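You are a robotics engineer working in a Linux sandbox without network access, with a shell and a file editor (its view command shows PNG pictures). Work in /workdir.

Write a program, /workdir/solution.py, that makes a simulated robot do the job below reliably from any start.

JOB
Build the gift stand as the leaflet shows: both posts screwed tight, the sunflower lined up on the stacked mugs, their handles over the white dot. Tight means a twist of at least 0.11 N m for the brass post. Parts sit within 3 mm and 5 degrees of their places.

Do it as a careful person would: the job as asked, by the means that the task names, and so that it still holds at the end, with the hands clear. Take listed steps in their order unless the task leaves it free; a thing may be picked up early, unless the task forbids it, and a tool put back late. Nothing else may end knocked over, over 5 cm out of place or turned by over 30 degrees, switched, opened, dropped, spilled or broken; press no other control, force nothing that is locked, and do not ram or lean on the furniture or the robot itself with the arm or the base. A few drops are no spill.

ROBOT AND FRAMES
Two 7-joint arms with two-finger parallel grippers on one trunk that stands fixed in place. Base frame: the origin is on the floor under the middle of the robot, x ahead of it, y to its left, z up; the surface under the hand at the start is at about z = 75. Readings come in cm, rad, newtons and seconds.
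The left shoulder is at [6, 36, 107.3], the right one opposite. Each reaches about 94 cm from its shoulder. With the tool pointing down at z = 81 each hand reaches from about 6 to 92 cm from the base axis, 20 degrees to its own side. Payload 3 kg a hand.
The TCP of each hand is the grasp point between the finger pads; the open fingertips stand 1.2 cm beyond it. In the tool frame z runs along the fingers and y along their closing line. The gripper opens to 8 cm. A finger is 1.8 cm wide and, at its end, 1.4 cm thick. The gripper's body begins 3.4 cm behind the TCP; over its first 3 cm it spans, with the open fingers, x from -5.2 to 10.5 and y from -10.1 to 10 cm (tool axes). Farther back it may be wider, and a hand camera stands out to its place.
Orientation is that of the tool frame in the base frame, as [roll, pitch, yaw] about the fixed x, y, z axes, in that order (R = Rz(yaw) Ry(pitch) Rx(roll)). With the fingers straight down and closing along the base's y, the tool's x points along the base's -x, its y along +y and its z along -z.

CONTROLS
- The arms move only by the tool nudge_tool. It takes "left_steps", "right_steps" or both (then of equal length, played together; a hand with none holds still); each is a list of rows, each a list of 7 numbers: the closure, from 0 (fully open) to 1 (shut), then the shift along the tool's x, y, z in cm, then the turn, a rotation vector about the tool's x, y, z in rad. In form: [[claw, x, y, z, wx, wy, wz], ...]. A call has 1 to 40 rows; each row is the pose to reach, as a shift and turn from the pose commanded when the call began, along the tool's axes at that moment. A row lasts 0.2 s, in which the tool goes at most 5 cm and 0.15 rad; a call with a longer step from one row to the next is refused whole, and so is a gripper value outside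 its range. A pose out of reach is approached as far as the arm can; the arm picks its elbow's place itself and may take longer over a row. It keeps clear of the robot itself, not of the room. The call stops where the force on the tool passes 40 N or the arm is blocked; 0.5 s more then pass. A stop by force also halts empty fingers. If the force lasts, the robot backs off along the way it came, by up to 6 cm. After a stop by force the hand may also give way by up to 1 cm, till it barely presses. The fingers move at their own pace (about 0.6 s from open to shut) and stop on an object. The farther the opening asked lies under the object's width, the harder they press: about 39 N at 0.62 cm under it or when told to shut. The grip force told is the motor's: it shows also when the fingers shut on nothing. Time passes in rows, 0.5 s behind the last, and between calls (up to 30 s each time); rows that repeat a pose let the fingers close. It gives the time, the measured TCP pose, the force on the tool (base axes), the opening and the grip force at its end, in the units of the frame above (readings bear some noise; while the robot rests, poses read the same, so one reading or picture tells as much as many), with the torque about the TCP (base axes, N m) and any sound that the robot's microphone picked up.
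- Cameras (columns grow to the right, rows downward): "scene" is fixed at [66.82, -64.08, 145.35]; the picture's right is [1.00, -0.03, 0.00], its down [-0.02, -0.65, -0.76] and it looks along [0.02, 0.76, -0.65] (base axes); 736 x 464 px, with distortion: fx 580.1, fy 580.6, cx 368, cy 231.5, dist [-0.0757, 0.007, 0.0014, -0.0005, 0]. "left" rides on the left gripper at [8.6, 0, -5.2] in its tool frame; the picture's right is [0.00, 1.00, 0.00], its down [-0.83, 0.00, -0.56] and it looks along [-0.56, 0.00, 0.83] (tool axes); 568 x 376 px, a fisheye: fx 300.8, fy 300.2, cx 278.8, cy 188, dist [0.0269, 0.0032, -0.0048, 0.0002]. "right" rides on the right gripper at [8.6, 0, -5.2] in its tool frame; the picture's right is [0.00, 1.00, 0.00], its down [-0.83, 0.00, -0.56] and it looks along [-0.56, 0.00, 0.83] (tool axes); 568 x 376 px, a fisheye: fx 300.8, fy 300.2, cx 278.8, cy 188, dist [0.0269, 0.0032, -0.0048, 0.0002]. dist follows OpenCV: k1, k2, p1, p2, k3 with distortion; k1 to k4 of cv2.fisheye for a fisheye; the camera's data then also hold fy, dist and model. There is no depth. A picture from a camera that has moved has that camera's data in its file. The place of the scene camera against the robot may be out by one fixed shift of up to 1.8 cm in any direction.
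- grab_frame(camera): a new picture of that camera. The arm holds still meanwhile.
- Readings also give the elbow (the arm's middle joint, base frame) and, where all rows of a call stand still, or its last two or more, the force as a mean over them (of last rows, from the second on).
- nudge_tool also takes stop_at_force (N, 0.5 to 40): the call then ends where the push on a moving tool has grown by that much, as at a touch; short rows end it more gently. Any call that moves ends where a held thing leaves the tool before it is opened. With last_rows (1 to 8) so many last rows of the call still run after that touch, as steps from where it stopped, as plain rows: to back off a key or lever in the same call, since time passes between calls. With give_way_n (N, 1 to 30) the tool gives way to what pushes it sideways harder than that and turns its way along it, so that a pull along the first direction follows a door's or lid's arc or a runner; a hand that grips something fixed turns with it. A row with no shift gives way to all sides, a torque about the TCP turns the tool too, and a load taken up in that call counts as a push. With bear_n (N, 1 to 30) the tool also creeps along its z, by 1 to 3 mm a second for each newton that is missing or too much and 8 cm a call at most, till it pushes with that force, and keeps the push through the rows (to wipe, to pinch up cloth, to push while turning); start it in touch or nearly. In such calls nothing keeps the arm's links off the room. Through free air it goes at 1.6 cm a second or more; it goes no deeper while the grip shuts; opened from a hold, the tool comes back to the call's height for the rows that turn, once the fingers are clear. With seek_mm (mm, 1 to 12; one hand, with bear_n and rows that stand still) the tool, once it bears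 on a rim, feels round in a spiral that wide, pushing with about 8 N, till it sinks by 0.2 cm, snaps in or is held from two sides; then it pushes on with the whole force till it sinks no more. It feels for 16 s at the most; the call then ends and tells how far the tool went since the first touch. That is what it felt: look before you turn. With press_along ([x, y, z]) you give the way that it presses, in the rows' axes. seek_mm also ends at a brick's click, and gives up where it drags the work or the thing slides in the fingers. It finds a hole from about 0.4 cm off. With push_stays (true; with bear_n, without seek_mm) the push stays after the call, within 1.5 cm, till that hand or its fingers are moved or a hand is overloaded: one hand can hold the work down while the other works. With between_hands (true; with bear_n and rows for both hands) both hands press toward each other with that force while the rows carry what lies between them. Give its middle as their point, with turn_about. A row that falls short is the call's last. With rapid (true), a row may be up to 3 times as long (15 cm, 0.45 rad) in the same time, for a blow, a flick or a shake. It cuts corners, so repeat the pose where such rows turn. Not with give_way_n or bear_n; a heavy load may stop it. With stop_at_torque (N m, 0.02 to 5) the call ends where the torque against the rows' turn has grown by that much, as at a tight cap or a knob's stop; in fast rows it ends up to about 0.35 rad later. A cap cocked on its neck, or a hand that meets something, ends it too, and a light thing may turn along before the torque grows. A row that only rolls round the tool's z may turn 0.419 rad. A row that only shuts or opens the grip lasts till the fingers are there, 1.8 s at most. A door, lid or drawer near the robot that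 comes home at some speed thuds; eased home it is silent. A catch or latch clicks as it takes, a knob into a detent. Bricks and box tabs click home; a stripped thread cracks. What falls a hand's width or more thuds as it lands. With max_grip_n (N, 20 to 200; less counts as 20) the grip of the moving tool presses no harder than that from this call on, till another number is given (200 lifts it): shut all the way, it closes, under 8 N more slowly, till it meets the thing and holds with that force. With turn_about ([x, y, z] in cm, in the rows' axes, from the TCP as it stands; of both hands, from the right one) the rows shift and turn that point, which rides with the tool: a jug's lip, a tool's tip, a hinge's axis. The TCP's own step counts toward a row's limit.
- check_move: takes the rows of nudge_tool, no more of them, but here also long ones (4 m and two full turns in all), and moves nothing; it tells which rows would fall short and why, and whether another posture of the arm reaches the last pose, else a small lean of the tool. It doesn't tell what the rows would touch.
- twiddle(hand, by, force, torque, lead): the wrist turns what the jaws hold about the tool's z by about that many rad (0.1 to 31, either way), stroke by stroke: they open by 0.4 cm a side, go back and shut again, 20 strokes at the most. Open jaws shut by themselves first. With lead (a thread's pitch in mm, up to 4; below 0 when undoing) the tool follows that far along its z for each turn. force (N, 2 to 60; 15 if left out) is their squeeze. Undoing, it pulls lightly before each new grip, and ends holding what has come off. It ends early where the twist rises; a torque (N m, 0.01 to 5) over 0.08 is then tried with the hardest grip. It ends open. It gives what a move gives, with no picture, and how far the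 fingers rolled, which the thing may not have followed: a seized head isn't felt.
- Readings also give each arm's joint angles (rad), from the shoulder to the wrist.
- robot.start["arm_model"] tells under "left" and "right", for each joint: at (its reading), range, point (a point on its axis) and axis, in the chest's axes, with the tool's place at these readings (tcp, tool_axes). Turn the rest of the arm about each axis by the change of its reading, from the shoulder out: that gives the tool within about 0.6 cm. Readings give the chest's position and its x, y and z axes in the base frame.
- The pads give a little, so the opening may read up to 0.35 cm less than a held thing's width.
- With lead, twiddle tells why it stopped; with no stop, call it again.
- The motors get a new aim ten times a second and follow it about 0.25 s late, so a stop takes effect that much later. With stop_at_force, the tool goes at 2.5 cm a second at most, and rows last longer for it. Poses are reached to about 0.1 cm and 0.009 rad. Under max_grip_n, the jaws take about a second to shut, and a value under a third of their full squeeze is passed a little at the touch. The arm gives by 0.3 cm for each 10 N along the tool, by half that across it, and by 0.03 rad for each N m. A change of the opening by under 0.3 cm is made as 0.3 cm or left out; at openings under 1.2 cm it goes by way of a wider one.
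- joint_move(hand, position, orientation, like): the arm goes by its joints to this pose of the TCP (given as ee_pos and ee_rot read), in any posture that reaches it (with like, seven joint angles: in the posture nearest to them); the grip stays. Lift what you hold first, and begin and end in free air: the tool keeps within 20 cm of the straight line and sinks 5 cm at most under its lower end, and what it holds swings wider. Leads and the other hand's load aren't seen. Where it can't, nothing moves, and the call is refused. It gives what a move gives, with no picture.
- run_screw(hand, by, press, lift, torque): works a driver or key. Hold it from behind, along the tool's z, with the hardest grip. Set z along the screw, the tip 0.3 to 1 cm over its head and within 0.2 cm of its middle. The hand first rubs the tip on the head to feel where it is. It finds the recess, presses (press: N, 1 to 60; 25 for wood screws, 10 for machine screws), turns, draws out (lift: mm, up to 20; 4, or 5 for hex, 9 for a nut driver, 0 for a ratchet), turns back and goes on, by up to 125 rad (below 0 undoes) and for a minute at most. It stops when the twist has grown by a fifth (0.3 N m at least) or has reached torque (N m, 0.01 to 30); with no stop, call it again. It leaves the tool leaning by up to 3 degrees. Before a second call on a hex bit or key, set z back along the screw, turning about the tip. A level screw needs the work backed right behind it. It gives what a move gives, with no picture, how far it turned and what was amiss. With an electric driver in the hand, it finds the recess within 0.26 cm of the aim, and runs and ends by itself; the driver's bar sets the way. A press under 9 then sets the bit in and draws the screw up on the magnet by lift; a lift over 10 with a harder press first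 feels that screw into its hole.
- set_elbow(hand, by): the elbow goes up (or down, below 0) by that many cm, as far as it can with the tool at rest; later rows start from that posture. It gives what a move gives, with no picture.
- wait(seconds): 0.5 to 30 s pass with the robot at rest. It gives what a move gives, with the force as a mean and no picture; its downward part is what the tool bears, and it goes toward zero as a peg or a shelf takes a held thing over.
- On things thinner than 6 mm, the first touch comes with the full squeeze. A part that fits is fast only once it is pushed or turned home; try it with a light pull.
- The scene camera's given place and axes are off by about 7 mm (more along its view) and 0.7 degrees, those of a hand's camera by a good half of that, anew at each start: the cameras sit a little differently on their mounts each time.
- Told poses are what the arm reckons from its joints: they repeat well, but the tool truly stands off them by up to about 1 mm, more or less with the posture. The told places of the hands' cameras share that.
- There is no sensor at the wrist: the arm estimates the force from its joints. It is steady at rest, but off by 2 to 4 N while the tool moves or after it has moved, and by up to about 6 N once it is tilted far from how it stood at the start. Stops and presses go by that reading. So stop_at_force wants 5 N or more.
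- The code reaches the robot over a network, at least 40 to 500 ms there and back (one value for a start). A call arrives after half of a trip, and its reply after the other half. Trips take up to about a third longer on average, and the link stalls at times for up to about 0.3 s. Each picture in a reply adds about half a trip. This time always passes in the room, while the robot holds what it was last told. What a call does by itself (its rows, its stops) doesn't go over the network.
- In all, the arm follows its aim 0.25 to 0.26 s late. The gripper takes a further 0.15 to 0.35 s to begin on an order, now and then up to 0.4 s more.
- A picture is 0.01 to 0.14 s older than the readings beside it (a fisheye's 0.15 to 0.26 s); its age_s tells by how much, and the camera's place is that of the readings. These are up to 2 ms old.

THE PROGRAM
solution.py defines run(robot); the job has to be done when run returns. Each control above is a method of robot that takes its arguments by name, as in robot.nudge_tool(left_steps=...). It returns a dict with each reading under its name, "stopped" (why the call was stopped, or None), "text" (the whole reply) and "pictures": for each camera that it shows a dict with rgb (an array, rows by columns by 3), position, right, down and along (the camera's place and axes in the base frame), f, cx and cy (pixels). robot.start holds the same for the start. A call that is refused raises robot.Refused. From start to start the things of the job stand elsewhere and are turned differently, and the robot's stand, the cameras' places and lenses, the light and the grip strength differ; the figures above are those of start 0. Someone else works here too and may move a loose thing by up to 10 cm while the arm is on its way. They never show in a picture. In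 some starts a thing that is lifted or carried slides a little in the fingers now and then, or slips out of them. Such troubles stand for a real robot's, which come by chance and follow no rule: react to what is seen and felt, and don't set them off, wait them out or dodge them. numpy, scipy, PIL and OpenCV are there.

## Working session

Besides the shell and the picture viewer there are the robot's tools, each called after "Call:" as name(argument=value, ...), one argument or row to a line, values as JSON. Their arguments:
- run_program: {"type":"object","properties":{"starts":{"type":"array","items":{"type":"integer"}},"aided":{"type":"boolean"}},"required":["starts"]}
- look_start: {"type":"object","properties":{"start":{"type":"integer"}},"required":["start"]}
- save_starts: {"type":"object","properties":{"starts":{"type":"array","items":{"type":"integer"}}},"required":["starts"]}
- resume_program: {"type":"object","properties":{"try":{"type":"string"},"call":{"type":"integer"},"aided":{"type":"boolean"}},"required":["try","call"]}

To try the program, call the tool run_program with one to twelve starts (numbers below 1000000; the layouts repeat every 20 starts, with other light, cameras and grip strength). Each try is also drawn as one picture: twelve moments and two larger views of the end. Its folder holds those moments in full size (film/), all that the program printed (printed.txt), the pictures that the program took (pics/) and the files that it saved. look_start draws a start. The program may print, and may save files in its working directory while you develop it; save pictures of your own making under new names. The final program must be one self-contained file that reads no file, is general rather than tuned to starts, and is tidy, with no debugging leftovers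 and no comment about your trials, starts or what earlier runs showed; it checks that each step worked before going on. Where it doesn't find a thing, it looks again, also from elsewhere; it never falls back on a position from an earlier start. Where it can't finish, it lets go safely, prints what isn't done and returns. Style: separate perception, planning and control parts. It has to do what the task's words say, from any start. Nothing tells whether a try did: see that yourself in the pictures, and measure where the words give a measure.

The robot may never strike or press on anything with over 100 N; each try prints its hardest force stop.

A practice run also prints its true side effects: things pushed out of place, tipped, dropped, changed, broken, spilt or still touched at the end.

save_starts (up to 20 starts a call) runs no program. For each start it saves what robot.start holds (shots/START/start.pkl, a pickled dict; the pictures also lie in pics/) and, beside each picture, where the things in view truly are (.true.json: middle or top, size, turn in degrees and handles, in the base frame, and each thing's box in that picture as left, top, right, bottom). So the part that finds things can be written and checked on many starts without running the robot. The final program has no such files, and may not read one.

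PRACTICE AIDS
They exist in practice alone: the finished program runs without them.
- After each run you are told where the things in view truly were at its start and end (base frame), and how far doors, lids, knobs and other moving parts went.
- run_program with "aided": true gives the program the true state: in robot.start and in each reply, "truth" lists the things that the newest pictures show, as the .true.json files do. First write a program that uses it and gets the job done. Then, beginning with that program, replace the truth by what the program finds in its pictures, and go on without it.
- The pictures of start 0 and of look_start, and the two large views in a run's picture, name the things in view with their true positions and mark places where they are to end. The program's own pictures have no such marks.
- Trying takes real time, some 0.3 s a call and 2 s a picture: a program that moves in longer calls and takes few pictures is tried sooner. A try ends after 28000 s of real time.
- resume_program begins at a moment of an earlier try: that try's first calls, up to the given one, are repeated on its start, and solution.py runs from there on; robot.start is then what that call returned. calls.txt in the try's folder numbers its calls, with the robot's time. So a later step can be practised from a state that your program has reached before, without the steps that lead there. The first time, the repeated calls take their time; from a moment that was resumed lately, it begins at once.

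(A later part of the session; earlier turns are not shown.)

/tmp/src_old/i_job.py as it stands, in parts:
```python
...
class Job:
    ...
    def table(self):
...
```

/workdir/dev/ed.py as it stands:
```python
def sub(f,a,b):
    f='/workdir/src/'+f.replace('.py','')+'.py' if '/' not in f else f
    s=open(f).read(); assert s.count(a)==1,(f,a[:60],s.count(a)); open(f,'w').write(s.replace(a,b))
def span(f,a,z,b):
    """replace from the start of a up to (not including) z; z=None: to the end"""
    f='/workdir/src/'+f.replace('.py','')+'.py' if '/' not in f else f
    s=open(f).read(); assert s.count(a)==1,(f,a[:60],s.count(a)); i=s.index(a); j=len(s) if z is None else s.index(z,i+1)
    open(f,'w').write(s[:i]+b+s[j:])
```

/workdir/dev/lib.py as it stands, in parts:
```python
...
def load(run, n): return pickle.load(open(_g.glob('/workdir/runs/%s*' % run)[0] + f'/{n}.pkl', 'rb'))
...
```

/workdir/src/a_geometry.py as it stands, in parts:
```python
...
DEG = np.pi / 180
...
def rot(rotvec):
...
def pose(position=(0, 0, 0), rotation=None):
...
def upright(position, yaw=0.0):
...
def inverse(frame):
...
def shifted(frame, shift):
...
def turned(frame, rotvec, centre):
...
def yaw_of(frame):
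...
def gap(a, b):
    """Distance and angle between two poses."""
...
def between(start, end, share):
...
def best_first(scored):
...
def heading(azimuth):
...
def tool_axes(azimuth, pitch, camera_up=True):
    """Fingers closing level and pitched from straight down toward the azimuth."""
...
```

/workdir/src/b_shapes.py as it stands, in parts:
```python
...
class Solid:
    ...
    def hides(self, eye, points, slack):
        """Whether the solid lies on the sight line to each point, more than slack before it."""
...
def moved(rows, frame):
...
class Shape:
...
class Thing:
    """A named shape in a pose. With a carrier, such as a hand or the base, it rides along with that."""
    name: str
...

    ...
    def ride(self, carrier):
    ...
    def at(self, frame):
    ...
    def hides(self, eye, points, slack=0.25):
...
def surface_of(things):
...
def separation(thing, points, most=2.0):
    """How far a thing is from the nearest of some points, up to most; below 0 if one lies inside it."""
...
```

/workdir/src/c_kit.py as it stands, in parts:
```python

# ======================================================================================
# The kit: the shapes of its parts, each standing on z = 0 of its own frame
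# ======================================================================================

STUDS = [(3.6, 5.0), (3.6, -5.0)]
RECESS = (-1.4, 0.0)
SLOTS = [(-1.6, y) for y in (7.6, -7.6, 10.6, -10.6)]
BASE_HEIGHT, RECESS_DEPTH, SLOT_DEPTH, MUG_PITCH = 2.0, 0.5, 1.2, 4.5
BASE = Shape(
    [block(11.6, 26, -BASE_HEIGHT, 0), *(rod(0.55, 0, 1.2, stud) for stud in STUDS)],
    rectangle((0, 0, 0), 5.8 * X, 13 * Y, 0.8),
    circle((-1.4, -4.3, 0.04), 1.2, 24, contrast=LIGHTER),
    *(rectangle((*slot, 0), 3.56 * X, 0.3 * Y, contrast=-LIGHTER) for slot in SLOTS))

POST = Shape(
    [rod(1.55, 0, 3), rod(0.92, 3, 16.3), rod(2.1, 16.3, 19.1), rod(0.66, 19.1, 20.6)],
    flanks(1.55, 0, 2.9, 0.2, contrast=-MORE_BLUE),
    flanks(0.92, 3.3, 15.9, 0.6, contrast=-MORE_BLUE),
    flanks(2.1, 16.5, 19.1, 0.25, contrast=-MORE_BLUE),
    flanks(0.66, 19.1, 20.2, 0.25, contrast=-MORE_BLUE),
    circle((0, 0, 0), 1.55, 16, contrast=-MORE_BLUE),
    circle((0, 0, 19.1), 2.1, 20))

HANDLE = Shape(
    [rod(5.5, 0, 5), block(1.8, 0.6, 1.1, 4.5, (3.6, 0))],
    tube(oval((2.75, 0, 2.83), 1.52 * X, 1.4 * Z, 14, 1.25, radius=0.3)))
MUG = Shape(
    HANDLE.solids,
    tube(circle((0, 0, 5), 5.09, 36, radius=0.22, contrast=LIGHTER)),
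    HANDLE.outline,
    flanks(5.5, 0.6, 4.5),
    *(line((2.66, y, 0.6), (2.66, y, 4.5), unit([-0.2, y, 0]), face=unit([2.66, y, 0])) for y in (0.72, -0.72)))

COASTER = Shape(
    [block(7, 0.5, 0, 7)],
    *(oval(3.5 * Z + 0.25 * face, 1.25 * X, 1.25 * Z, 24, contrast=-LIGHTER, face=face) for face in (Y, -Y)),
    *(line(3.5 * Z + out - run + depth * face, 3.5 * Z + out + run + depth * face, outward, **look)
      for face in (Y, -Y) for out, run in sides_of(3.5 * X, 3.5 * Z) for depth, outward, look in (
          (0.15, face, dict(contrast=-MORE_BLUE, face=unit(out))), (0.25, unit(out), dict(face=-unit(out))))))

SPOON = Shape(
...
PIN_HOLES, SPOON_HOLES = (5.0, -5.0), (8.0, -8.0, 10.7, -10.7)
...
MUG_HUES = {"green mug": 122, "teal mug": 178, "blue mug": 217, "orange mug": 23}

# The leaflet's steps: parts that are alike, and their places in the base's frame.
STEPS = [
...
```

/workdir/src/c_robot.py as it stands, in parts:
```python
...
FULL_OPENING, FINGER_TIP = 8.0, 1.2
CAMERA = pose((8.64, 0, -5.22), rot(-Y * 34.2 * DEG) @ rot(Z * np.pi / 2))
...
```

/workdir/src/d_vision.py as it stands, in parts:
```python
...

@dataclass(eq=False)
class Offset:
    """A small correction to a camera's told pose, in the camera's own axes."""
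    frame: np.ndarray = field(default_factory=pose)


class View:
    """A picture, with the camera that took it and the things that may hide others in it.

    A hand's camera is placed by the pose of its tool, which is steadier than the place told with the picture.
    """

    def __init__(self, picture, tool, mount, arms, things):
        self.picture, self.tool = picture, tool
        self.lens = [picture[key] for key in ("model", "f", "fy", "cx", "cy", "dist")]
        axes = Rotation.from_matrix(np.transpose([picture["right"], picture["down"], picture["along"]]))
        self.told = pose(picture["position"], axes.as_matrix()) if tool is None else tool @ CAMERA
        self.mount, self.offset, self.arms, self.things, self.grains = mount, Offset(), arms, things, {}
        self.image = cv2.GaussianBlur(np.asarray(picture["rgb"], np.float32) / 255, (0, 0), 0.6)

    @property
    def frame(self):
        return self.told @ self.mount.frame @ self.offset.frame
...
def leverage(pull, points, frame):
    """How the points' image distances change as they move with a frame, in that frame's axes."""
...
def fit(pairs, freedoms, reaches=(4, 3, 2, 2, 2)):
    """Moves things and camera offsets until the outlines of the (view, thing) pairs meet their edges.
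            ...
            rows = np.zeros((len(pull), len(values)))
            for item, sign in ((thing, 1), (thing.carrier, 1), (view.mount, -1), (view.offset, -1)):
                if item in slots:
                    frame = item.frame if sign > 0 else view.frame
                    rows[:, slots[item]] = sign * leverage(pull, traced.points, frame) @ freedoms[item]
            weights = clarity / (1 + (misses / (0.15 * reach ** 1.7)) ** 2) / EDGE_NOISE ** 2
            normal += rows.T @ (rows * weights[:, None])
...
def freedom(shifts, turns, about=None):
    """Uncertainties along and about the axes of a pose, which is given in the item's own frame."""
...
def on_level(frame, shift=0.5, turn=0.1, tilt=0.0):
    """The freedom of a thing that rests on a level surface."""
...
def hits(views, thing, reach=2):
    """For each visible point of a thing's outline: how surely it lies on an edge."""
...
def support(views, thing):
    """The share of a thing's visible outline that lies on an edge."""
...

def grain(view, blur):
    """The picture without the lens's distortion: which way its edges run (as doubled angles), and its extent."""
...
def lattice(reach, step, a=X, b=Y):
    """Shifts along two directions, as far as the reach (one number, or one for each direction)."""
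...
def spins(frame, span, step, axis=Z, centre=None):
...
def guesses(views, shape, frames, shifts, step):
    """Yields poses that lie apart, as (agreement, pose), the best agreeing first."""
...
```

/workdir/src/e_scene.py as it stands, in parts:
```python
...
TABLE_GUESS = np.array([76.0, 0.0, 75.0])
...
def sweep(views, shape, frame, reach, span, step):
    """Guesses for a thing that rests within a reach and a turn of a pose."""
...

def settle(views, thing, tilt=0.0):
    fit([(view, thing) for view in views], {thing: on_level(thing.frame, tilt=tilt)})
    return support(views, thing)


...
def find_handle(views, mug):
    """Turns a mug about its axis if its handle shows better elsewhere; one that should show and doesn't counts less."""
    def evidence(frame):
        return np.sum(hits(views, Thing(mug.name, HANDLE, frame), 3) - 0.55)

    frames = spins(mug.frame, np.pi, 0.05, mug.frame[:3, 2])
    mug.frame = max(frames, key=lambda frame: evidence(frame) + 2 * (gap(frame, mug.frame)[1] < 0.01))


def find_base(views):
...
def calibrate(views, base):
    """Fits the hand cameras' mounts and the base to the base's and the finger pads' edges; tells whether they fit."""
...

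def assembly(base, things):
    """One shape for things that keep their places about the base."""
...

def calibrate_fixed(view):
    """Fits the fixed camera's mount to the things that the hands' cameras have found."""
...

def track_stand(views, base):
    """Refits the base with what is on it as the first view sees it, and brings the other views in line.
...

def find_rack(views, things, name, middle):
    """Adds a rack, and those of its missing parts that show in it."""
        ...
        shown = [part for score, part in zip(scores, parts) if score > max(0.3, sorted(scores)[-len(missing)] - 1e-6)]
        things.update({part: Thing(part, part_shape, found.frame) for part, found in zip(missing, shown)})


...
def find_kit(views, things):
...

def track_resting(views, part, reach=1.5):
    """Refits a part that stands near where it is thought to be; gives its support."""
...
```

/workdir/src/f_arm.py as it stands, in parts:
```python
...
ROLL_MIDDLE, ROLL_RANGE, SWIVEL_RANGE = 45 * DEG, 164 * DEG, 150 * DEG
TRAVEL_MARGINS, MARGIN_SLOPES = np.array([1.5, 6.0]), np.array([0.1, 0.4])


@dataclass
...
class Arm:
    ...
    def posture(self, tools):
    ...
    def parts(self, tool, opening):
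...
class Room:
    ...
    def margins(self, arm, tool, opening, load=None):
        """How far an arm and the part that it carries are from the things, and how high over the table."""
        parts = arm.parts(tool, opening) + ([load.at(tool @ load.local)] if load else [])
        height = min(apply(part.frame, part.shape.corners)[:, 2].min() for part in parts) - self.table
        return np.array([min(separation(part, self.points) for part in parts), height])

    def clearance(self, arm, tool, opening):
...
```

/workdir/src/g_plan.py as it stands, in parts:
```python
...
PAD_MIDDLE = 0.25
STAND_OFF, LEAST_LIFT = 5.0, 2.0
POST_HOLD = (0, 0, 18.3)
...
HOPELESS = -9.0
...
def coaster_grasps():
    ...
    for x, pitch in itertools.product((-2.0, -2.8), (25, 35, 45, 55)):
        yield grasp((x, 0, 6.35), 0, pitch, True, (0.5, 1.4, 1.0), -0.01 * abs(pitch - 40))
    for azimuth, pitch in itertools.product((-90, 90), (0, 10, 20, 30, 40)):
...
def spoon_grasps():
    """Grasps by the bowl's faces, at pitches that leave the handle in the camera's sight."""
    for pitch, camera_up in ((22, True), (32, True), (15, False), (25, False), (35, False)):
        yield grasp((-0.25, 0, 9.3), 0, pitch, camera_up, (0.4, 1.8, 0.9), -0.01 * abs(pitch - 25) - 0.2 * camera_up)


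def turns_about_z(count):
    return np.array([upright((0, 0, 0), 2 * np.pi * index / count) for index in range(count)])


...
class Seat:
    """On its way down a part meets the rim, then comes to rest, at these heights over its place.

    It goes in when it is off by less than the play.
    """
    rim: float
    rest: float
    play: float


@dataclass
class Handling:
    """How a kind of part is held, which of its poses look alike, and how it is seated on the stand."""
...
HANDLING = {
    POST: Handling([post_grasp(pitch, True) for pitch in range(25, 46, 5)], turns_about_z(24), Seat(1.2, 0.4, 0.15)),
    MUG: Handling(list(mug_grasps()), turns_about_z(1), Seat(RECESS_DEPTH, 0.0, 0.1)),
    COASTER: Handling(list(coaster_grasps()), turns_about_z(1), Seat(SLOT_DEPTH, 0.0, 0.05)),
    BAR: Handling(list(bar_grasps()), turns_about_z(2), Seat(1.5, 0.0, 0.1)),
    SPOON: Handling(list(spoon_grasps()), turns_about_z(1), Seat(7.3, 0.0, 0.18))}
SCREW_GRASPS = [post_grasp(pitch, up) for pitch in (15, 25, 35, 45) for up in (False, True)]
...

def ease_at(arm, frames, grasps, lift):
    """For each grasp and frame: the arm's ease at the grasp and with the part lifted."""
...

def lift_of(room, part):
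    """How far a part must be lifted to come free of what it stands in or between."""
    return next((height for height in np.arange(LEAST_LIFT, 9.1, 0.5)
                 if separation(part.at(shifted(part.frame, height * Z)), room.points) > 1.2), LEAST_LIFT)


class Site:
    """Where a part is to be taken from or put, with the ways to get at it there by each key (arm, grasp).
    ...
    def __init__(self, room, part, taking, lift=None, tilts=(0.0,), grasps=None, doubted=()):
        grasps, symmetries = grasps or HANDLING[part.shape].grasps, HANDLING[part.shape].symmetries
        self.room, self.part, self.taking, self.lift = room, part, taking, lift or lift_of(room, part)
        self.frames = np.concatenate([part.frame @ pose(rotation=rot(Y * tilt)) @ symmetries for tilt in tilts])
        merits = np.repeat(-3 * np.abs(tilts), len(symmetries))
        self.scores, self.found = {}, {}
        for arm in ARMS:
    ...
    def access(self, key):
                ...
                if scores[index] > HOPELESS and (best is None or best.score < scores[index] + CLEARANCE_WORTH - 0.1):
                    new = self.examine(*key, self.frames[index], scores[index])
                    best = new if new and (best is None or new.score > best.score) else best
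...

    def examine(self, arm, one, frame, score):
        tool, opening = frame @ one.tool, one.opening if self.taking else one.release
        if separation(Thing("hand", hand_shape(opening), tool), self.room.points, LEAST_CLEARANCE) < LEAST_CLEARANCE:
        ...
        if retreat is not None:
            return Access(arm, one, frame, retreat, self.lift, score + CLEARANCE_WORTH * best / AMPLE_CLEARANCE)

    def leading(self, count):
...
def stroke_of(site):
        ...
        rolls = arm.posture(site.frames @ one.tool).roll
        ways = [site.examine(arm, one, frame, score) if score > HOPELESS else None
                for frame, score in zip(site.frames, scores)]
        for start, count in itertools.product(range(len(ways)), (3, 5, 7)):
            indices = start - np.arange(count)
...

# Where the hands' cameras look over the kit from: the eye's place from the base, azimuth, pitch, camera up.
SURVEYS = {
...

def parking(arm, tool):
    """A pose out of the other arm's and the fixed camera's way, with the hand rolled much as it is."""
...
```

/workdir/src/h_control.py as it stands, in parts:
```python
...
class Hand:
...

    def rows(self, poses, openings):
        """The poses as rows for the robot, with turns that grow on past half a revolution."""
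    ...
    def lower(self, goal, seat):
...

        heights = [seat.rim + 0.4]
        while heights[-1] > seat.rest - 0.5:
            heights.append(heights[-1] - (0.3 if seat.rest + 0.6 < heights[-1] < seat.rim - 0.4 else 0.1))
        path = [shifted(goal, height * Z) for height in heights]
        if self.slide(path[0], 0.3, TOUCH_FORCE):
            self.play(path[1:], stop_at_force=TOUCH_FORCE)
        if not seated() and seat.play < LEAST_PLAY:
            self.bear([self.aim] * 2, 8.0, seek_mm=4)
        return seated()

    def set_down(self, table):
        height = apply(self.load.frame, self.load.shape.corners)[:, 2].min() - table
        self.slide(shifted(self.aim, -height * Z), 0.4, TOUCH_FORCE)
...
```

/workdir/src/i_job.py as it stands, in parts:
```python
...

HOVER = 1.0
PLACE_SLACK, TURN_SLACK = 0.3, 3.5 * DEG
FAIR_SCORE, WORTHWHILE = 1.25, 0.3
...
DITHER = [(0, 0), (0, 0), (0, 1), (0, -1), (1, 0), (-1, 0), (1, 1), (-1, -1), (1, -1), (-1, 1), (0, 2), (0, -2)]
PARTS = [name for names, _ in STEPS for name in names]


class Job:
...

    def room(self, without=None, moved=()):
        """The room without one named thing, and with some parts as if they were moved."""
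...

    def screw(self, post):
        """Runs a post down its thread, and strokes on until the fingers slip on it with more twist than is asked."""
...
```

```bash
cd /workdir && cat > /tmp/e2.py <<'EOF'
from ed import *
# ---- shapes: chains of carriers
sub('b_shapes','''    @property
    def position(self):''','''    def bearers(self):
        """The thing itself, its carrier, that one's carrier, and so on."""
        return [self, *(self.carrier.bearers() if isinstance(self.carrier, Thing) else ())]

    @property
    def position(self):''')
sub('b_shapes',"such as a hand or the base, it","such as a hand or a rack, it")
# ---- kit
span('c_kit',"# The leaflet's steps",None,'''
@dataclass
class Step:
    """Parts that are alike, and their places in the frame of what carries them."""
    names: list
    places: list
    carrier: str = "base"


STEPS = [
    Step(["post 1", "post 2"], [pose((*stud, 0)) for stud in STUDS]),
    *(Step([name], [upright((*RECESS, level * MUG_PITCH - RECESS_DEPTH), -np.pi / 2)])
      for level, name in enumerate(MUG_HUES)),
    Step([f"coaster {n}" for n in (1, 2, 3, 4)], [pose((*slot, -SLOT_DEPTH)) for slot in SLOTS]),
    Step(["bar"], [pose((3.6, 0, 19.05))]),
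    Step([f"spoon {n}" for n in (1, 2, 3, 4)], [pose((0, y, -6.0)) for y in SPOON_HOLES], "bar")]
PARTS = [name for step in STEPS for name in step.names]
''')
# ---- vision
sub('d_vision','''            for item, sign in ((thing, 1), (thing.carrier, 1), (view.mount, -1), (view.offset, -1)):
                if item in slots:
                    frame = item.frame if sign > 0 else view.frame
                    rows[:, slots[item]] = sign * leverage(pull, traced.points, frame) @ freedoms[item]
''','''            for item in (*thing.bearers(), view.mount, view.offset):
                if item in slots:
                    sign, frame = (1, item.frame) if isinstance(item, Thing) else (-1, view.frame)
                    rows[:, slots[item]] = sign * leverage(pull, traced.points, frame) @ freedoms[item]
''')
sub('d_vision','''def grain(view, blur):''','''def evidence(views, thing):
    """How many more of a thing's visible outline points lie on an edge than would by chance."""
    return np.sum(hits(views, thing) - 0.4)


def refitted(views, thing, loose, reaches=(6, 4, 3, 2, 2, 2)):
    fit([(view, thing) for view in views], {thing: loose}, reaches)
    return thing


def contest(views, part, rivals):
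    """Gives a part the first rival's pose, unless the views clearly favour another's; tells its support then."""
    scores = [evidence(views, rival) for rival in rivals]
    scores[0] += 4 + 0.1 * abs(scores[0])
    part.frame = rivals[np.argmax(scores)].frame
    return support(views, part)


def grain(view, blur):''')
# ---- scene
sub('e_scene','''def settle(views, thing, tilt=0.0):
    fit([(view, thing) for view in views], {thing: on_level(thing.frame, tilt=tilt)})
    return support(views, thing)
''','''def settled(views, thing, tilt=0.0):
    return refitted(views, thing, on_level(thing.frame, tilt=tilt), (4, 3, 2, 2, 2))


def settle(views, thing, tilt=0.0):
    return support(views, settled(views, thing, tilt))
''')
sub('e_scene','''    def evidence(frame):
        return np.sum(hits(views, Thing(mug.name, HANDLE, frame), 3) - 0.55)

    frames = spins(mug.frame, np.pi, 0.05, mug.frame[:3, 2])
    mug.frame = max(frames, key=lambda frame: evidence(frame) + 2 * (gap(frame, mug.frame)[1] < 0.01))
''','''    def merit(frame):
        return np.sum(hits(views, Thing(mug.name, HANDLE, frame), 3) - 0.55) + 2 * (gap(frame, mug.frame)[1] < 0.01)

    mug.frame = max(spins(mug.frame, np.pi, 0.05, mug.frame[:3, 2]), key=merit)
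''')
span('e_scene','def assembly(','def calibrate_fixed','''def assembly(carrier, things):
    """One shape for things that keep their places about a carrier."""
    back = inverse(carrier.frame)
    return Shape(carrier.shape.solids, *(moved(thing.shape.outline, back @ thing.frame) for thing in things))


''')
span('e_scene','def track_stand(','def find_rack','')
sub('e_scene','''        things.update({part: Thing(part, part_shape, found.frame) for part, found in zip(missing, shown)})
''','''        for part, found in zip(missing, shown):
            things[part] = Thing(part, part_shape, found.frame)
            things[part].ride(things[name])
''')
span('e_scene','def track_resting(',None,'''# ======================================================================================
# Perception: keeping track of what was found. Each function tells how well the views bear its result out.
# ======================================================================================

def track_carrier(views, carrier):
    """Refits the base, a rack or the bar with what it carries, and brings the other views in line with the first."""
    if carrier.carrier:
        score = track_carrier(views, carrier.carrier)
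        refitted(views, carrier, freedom(0.1, 0.005), (3, 2, 2))
        return score
    group = [thing for thing in views[0].things.values() if carrier in thing.bearers()]

    def refit(frame):
        carrier.frame = frame
        loose = {carrier: freedom((0.3, 0.3, 0.05), (0.0005, 0.0005, 0.02)),
                 **{view.offset: freedom(0.15, 0.001) for view in views[1:]}}
        fit([(view, thing) for view in views for thing in group], loose, (8, 6, 4, 3, 2, 2))
        carrier.frame = upright(carrier.position, yaw_of(carrier.frame))
        found = np.concatenate([hits(views, thing) for thing in group])
        return (found.sum() + 10) / (len(found) + 20), carrier.frame

    score, frame = refit(carrier.frame)
    if score < 0.4:
        elsewhere = itertools.islice(sweep(views, assembly(carrier, group), frame, 11, 0.6, 0.5), 3)
        other = best_first([refit(guess) for _, guess in elsewhere])[0]
        score, frame = other if other[0] > 0.6 else refit(frame)
    carrier.frame = frame
    return score


def track_resting(views, part):
    """Refits a part that rests on the table, near where it is thought to be."""
    start = part.frame
    nearby = itertools.islice(sweep(views, part.shape, start, 1.5, 0.2 * (part.shape is not MUG), 0.15), 3)
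    contest(views, part, [settled(views, part.at(frame)) for frame in (start, *(guess for _, guess in nearby))])
    if part.shape is MUG and gap(start, part.frame)[0] > 0.4:
        find_handle(views, part)
    return settle(views, part)


def track_held(views, part):
    """Refits a part in the fingers of the hand that took the first view, where it may have slid."""
    tool = views[0].tool

    def rival(frame, shift, turn):
        loose = freedom((shift, 0.08, shift), (0.015, turn, 0.015), inverse(frame) @ tool)
        return refitted(views, part.at(frame), loose)

    frames = spins(part.frame, 0.7, 0.25 / part.shape.radius, tool[:3, 1], tool[:3, 3])
    slid = guesses(views, part.shape, frames, lattice(2.5, 0.2, tool[:3, 0], tool[:3, 2]), 0.2)
    rivals = [rival(frame, 0.3, 0.05) for _, frame in itertools.islice(slid, 4)]
    return contest(views, part, [rival(part.frame, 0.08, 0.01), *rivals])


def track_seated(views, part, seat):
    """Refits a part that should have the pose of its seat, but may lean or still be where it was last seen."""
    leaning = [turned(seat, 0.1 * axis, seat[:3, 3]) for axis in (X, -X, Y, -Y)]
    rivals = [refitted(views, part.at(frame), freedom(0.12, 0.02)) for frame in (seat, part.frame, *leaning)]
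    return contest(views, part, [part.at(seat), *rivals])
''')
# ---- arm
sub('f_arm','''        parts = arm.parts(tool, opening) + ([load.at(tool @ load.local)] if load else [])
''','''        parts = arm.parts(tool, opening)
        if load:
            parts += [load.at(shifted(tool @ load.local, -sag * Z)) for sag in (0, SLIDE_ROOM)]
''')
sub('f_arm','''TRAVEL_MARGINS, MARGIN_SLOPES = np.array([1.5, 6.0]), np.array([0.1, 0.4])
''','''TRAVEL_MARGINS, MARGIN_SLOPES = np.array([1.5, 6.0]), np.array([0.1, 0.4])
SLIDE_ROOM = 2.0
''')
sub('f_arm','''        """How far an arm and the part that it carries are from the things, and how high over the table."""''',
'''        """How far an arm and its load, should that slide down, are from the things, and how high over the table."""''')
EOF
./py /tmp/e2.py; cat /tmp/surv.txt | cut -c1-330
```

```text
027_start0 True 1.00 21 cpu 132 [] min [(0.43, 'coaster 2')] ['spoon 3 [0.05 0.02 0.01] 2.6 0.3']
```

```bash
cd /workdir && cat > /tmp/e3.py <<'EOF'
from ed import *
sub('g_plan','STAND_OFF, LEAST_LIFT = 5.0, 2.0','STAND_OFF, LEAST_LIFT, HOVER = 5.0, 3.0, 1.0 + SLIDE_ROOM')
sub('g_plan','(0.5, 1.4, 1.0), -0.01','(0.5, 1.4, 1.3), -0.01')
span('g_plan','    for pitch, camera_up in ((22, True), (32, True)','def turns_about_z','''    for pitch, camera_up in ((22, True), (32, True), (15, False), (25, False), (35, False)):
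        for height in (9.3, 9.6):
            merit = -0.01 * abs(pitch - 25) - 0.2 * camera_up + 0.7 * (9.3 - height)
            yield grasp((-0.25, 0, height), 0, pitch, camera_up, (0.4, 1.8, 1.3), merit)


''')
span('g_plan','''    """On its way down a part meets''','@dataclass\nclass Handling','''    """On its way down a part meets the rim, then comes to rest, at these heights over its place.

    It goes in when it is off by less than the play. It is lowered to the last height, or till it is stopped.
    """
    rim: float
    rest: float
    play: float
    last: float = -0.5


''')
sub('g_plan','Seat(SLOT_DEPTH, 0.0, 0.05))','Seat(SLOT_DEPTH, 0.0, 0.05, 0.08))')
sub('g_plan','Seat(7.3, 0.0, 0.18))','Seat(7.2, 0.0, 0.18, 0.12))')
sub('g_plan','turns_about_z(24), Seat(1.2, 0.4, 0.15))','turns_about_z(24), Seat(1.2, 0.4, 0.15))')
span('g_plan','@dataclass\nclass Access','def ease_at','''@dataclass
class Access:
    """A way for an arm to get at a part at a site, with the shift from there to the stand-off.

    frame is the part's pose in the fingers, and settled its pose when it is let go.
    """
    site: object
    arm: Arm
    grasp: Grasp
    frame: np.ndarray
    settled: np.ndarray
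    retreat: np.ndarray
    score: float

    @property
    def tool(self):
        return self.frame @ self.grasp.tool


''')
span('g_plan','def lift_of','class Site','''def lift_of(room, part):
    """How far a part must be lifted to be well free of what it stands in or between."""
    return next((height + SLIDE_ROOM for height in np.arange(LEAST_LIFT - SLIDE_ROOM, 9.1, 0.5)
                 if separation(part.at(shifted(part.frame, height * Z)), room.points) > 0.9), LEAST_LIFT)


''')
span('g_plan','''        self.room, self.part, self.taking, self.lift = room''','''        self.scores, self.found = {}, {}''','''        self.room, self.part, self.taking, self.tilts = room, part, taking, tilts
        self.lift = lift or lift_of(room, part)
        self.frames = np.concatenate([part.frame @ pose(rotation=rot(Y * tilt)) @ symmetries for tilt in tilts])
        self.settled = np.concatenate([part.frame @ symmetries] * len(tilts))
        merits = np.repeat(-3 * np.abs(tilts), len(symmetries))
''')
sub('g_plan','new = self.examine(*key, self.frames[index], scores[index])','new = self.examine(*key, index)')
sub('g_plan','''    def examine(self, arm, one, frame, score):
''','''    def access_as_held(self, arm, one):
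        """The best access with a grasp that was not planned, if there is any."""
        return next(filter(lambda way: way.arm == arm, Site(
            self.room, self.part, self.taking, self.lift, self.tilts, [one]).leading(len(ARMS))), None)

    def examine(self, arm, one, index):
        frame = self.frames[index]
''')
sub('g_plan','''            return Access(arm, one, frame, retreat, self.lift, score + CLEARANCE_WORTH * best / AMPLE_CLEARANCE)
''','''            score = self.scores[arm, one][index] + CLEARANCE_WORTH * best / AMPLE_CLEARANCE
            return Access(self, arm, one, frame, self.settled[index], retreat, score)
''')
sub('g_plan','''        ways = [site.examine(arm, one, frame, score) if score > HOPELESS else None
                for frame, score in zip(site.frames, scores)]
''','''        ways = [site.examine(arm, one, index) if score > HOPELESS else None for index, score in enumerate(scores)]
''')
sub('g_plan','''# Where the hands' cameras look over''','''# ======================================================================================
# Planning: where to look from
# ======================================================================================

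CAMERA_DIP, VIEW_CLEARANCE = 56, 4.0

# Where the hands' cameras look over''')
sub('g_plan','''def parking(arm, tool):''','''def vantages(arm, room, blockers, points, direction):
    """Yields clear tool poses from which an arm's camera sees some points along a direction, the best first."""
    scored = []
    for azimuth, dip, distance in itertools.product(range(-150, 151, 15), (22, 32, 45, 60), (24, 32)):
        axes = tool_axes(azimuth * DEG, (CAMERA_DIP - dip) * DEG, False)
        sight = axes @ CAMERA[:3, 2]
        eye = points.mean(0) - distance * sight
        tool = pose(eye - axes @ CAMERA[:3, 3], axes)
        if (ease := arm.posture(tool).ease) > 0.25:
            shown = 1 - np.any([thing.hides(eye, points) for thing in blockers], axis=0).mean()
            scored.append((shown + 0.7 * abs(sight @ direction) + 0.3 * min(ease, 0.7) - 0.012 * distance, tool))
    for _, tool in best_first(scored):
        apart = min(separation(part, room.points, VIEW_CLEARANCE) for part in arm.parts(tool, FULL_OPENING))
        if apart >= VIEW_CLEARANCE and room.margins(arm, tool, FULL_OPENING)[1] > TRAVEL_MARGINS[1]:
            yield tool


def parking(arm, tool):''')
# ---- control
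sub('h_control','''    def rows(self, poses, openings):''','''    def parts(self, tool=None):
        return self.arm.parts(self.frame if tool is None else tool, self.width)

    def rows(self, poses, openings):''')
span('h_control','''        heights = [seat.rim + 0.4]''','''    def set_down''','''        heights = [seat.rim + 0.4]
        while heights[-1] > seat.last:
            sliding = seat.rest + 0.6 < heights[-1] < seat.rim - 0.4
            heights.append(max(heights[-1] - (0.3 if sliding else 0.1), seat.last))
        path = [shifted(goal, height * Z) for height in heights]
        if self.slide(path[0], 0.4, TOUCH_FORCE) and self.play(path[1:], stop_at_force=TOUCH_FORCE):
            return True
        if not seated() and seat.play < LEAST_PLAY and self.frame[2, 3] < path[0][2, 3]:
            self.bear([self.aim] * 2, 8.0, seek_mm=2)
        return seated()

''')
sub('g_plan','turns_about_z(24), Seat(1.2, 0.4, 0.15))','turns_about_z(24), Seat(1.2, 0.4, 0.15, -0.1))')
# ---- job
sub('i_job','HOVER = 1.0\n','')
sub('i_job','PARTS = [name for names, _ in STEPS for name in names]\n','')
span('i_job','''    def room(self, without=None''','''    def screw(self, post):''','''    @property
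    def table(self):
        """The table's height or, until that is known, a height that is well above the things on it."""
        return self.base.position[2] - BASE_HEIGHT if self.things else TABLE_GUESS[2] + 22

    def room(self, without=None, moved=(), more=()):
        """The room without one thing, with some parts as if they were moved, and with more things."""
        things = {**self.things, **{part.name: part for part in moved}}
        return Room(self.table, [*(thing for thing in things.values() if thing is not without), *more])

    def partner(self, hand):
        return next(other for other in self.hands.values() if other is not hand)

    def go(self, hand, goal):
        hand.travel(goal, self.room(hand.load, more=self.partner(hand).parts()))

    def park(self, hand):
        goal = parking(hand.arm, hand.aim)
        if gap(hand.aim, goal)[0] > 1:
            self.go(hand, goal)

    def lead(self, hand, goal):
        """Brings a hand to a pose, once the other one is out of its way."""
        self.park(self.partner(hand))
        self.go(hand, goal)

    # Looking

    def look(self, hand=None):
        """A view from a hand's camera, once the hand rests, or from the fixed camera."""
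        if hand:
            hand.rest()
        camera = hand.arm.side if hand else "scene"
        picture = self.robot.grab_frame(camera=camera)["pictures"][camera]
        arms = [part for other in self.hands.values() for part in other.parts()]
        return View(picture, hand and hand.frame, (hand or self).mount, arms, self.things)

    def inspect(self, hands, carrier):
        """Views from some hands, None being the fixed camera; a carrier is refitted to them."""
        views = [self.look(hand) for hand in hands]
        if carrier and track_carrier(views, carrier) < 0.25:
            raise Mishap(f"the {carrier.name} does not show")
        return views

    def watch(self, hand, access):
        """Brings the other hand to where it sees a hand's load and its place from the side; gives it if it could."""
        watcher, load = self.partner(hand), hand.load
        tool = access.frame @ inverse(load.local)
        room = self.room(more=[*hand.parts(), *hand.parts(tool), *hand.parts(shifted(tool, access.retreat))])
        blockers = [*hand.parts(), *(thing for thing in self.things.values() if thing is not load)]
        points = surface_of([load, load.at(access.frame)])[::5]
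        for goal in itertools.islice(vantages(watcher.arm, room, blockers, points, tool[:3, 1]), 4):
            with contextlib.suppress(Mishap):
                self.go(watcher, goal)
                watcher.grip(FULL_OPENING)
                return watcher

    def survey(self):
        """Finds the base, looks over the table around it from both hands, and finds the kit in those views."""
        for hand in self.hands.values():
            self.park(hand)
        fixed = self.look()
        views = [fixed]
        for _ in range(3):
            base, views = find_base(views), []
            for hand in self.hands.values():
                for eye, *turn in SURVEYS[hand.arm.side]:
                    self.lead(hand, lookout(hand.arm, base.position + eye, *turn))
                    views.append(self.look(hand))
            if calibrate(views, base):
                break
        else:
            raise Mishap("the base was not found")
        self.things["base"] = base
        find_kit(views, self.things)
        calibrate_fixed(fixed)
        self.area = self.room().area()

    def search(self, attempt):
        """Looks for missing parts from one lookout after another, and from other ones with each attempt."""
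        centre = self.base.position + 4 * Z + 4 * heading(2.4 * attempt)
        lookouts = [(arm, lookout(arm, centre + eye, *turn)) for arm in ARMS for eye, *turn in SURVEYS[arm.side]]
        lookouts.sort(key=lambda entry: np.linalg.norm((entry[1] @ CAMERA)[:3, 3] - self.last_loss))
        views = []
        while missing := [name for name in PARTS if name not in self.things]:
            if not lookouts:
                raise Mishap(f"the {missing[0]} was not found")
            arm, tool = lookouts.pop(0)
            self.lead(self.hands[arm], tool)
            views = [self.look(self.hands[arm]), *views[:2]]
            find_kit([*views, self.look()], self.things)

    # Handling one part

    def locate(self, hand, part):
        """Refits a part that a hand is about to grasp; tells how well it shows."""
        if part is self.loose_post:
            return support(self.inspect([hand, None], self.base), self.base) + 1
        if part.carrier:
            return track_seated(self.inspect([hand], part.carrier), part, part.frame)
        return track_resting([self.look(hand)], part)

    def approach(self, part, access):
        """Brings the open fingers around a part; gives the hand."""
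        hand = self.hands[access.arm]
        self.tried.append((access.arm, access.grasp))
        hand.grip(access.grasp.opening)
        self.lead(hand, shifted(access.tool, access.retreat))
        part.frame = access.frame
        if self.locate(hand, part) < 0.3 + 0.1 * (part.carrier is None):
            raise Mishap(f"the {part.name} is not where it was", lost=part)
        distance, angle = gap(part.frame, access.frame)
        if distance > 1.0 or angle > 0.2:
            self.tried.clear()
            raise Mishap(f"the {part.name} lies otherwise than planned")
        turn = rot(Z * yaw_of(part.frame @ inverse(access.frame)))
        tool = pose((part.frame @ access.grasp.tool)[:3, 3], turn @ access.tool[:3, :3])
        hand.slide(shifted(tool, access.retreat), 1.0)
        if not hand.slide(tool, force=8.0):
            hand.slide(shifted(tool, access.retreat))
            raise Mishap(f"the fingers met something on their way to the {part.name}")
        return hand

    def replan(self, hand, access):
        """An access that suits the way in which the part really lies in the fingers."""
        held = replace(access.grasp, tool=inverse(hand.load.local))
        distance, angle = gap(held.tool, access.grasp.tool)
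        if distance > 0.4 or angle > 0.06:
            access = access.site.access_as_held(hand.arm, held)
        if not access:
            raise Mishap(f"the {hand.load.name} has slid too far in the fingers")
        return access

    def seat(self, hand, access, seat, carrier):
        """Lowers the held part into a seat, watched from two sides; gives the watcher and the access as used."""
        part, hover, watcher = hand.load, access.site.lift * Z, None
        planned, offsets = carrier.frame if carrier else pose(), list(DITHER)

        def tool(shift):
            moved_by = carrier.frame @ inverse(planned) if carrier else pose()
            return shifted(moved_by @ access.frame, shift) @ inverse(part.local)

        def astray():
            distance, angle = gap(hand.aim, tool(hover))
            return distance > 0.7 or angle > 0.06

        while offsets:
            if astray():
                self.lead(hand, tool(hover))
                watcher = self.watch(hand, access)
            if track_held(self.inspect([hand, watcher], carrier), part) < 0.3:
                raise Mishap(f"the {part.name} does not show in the fingers")
            access, offset = self.replan(hand, access), offsets.pop(0)
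            if not astray():
                if hand.lower(tool([*np.multiply(offset, seat.play), 0]), seat):
                    return watcher, access
                hand.slide(tool(hover), 0.4, 2 * TOUCH_FORCE)
        raise Mishap(f"the {part.name} does not go into its seat")

''')
EOF
./py /tmp/e3.py; cat /tmp/surv.txt | cut -c1-330
```

```text
027_start0 True 1.00 21 cpu 132 [] min [(0.43, 'coaster 2')] ['spoon 3 [0.05 0.02 0.01] 2.6 0.3']
027_start1 True 1.00 21 cpu 120 [] min [(0.58, 'coaster 3')] ['spoon 4 [ 0.03 -0.05 -0.03] 2.8 0.0']
```

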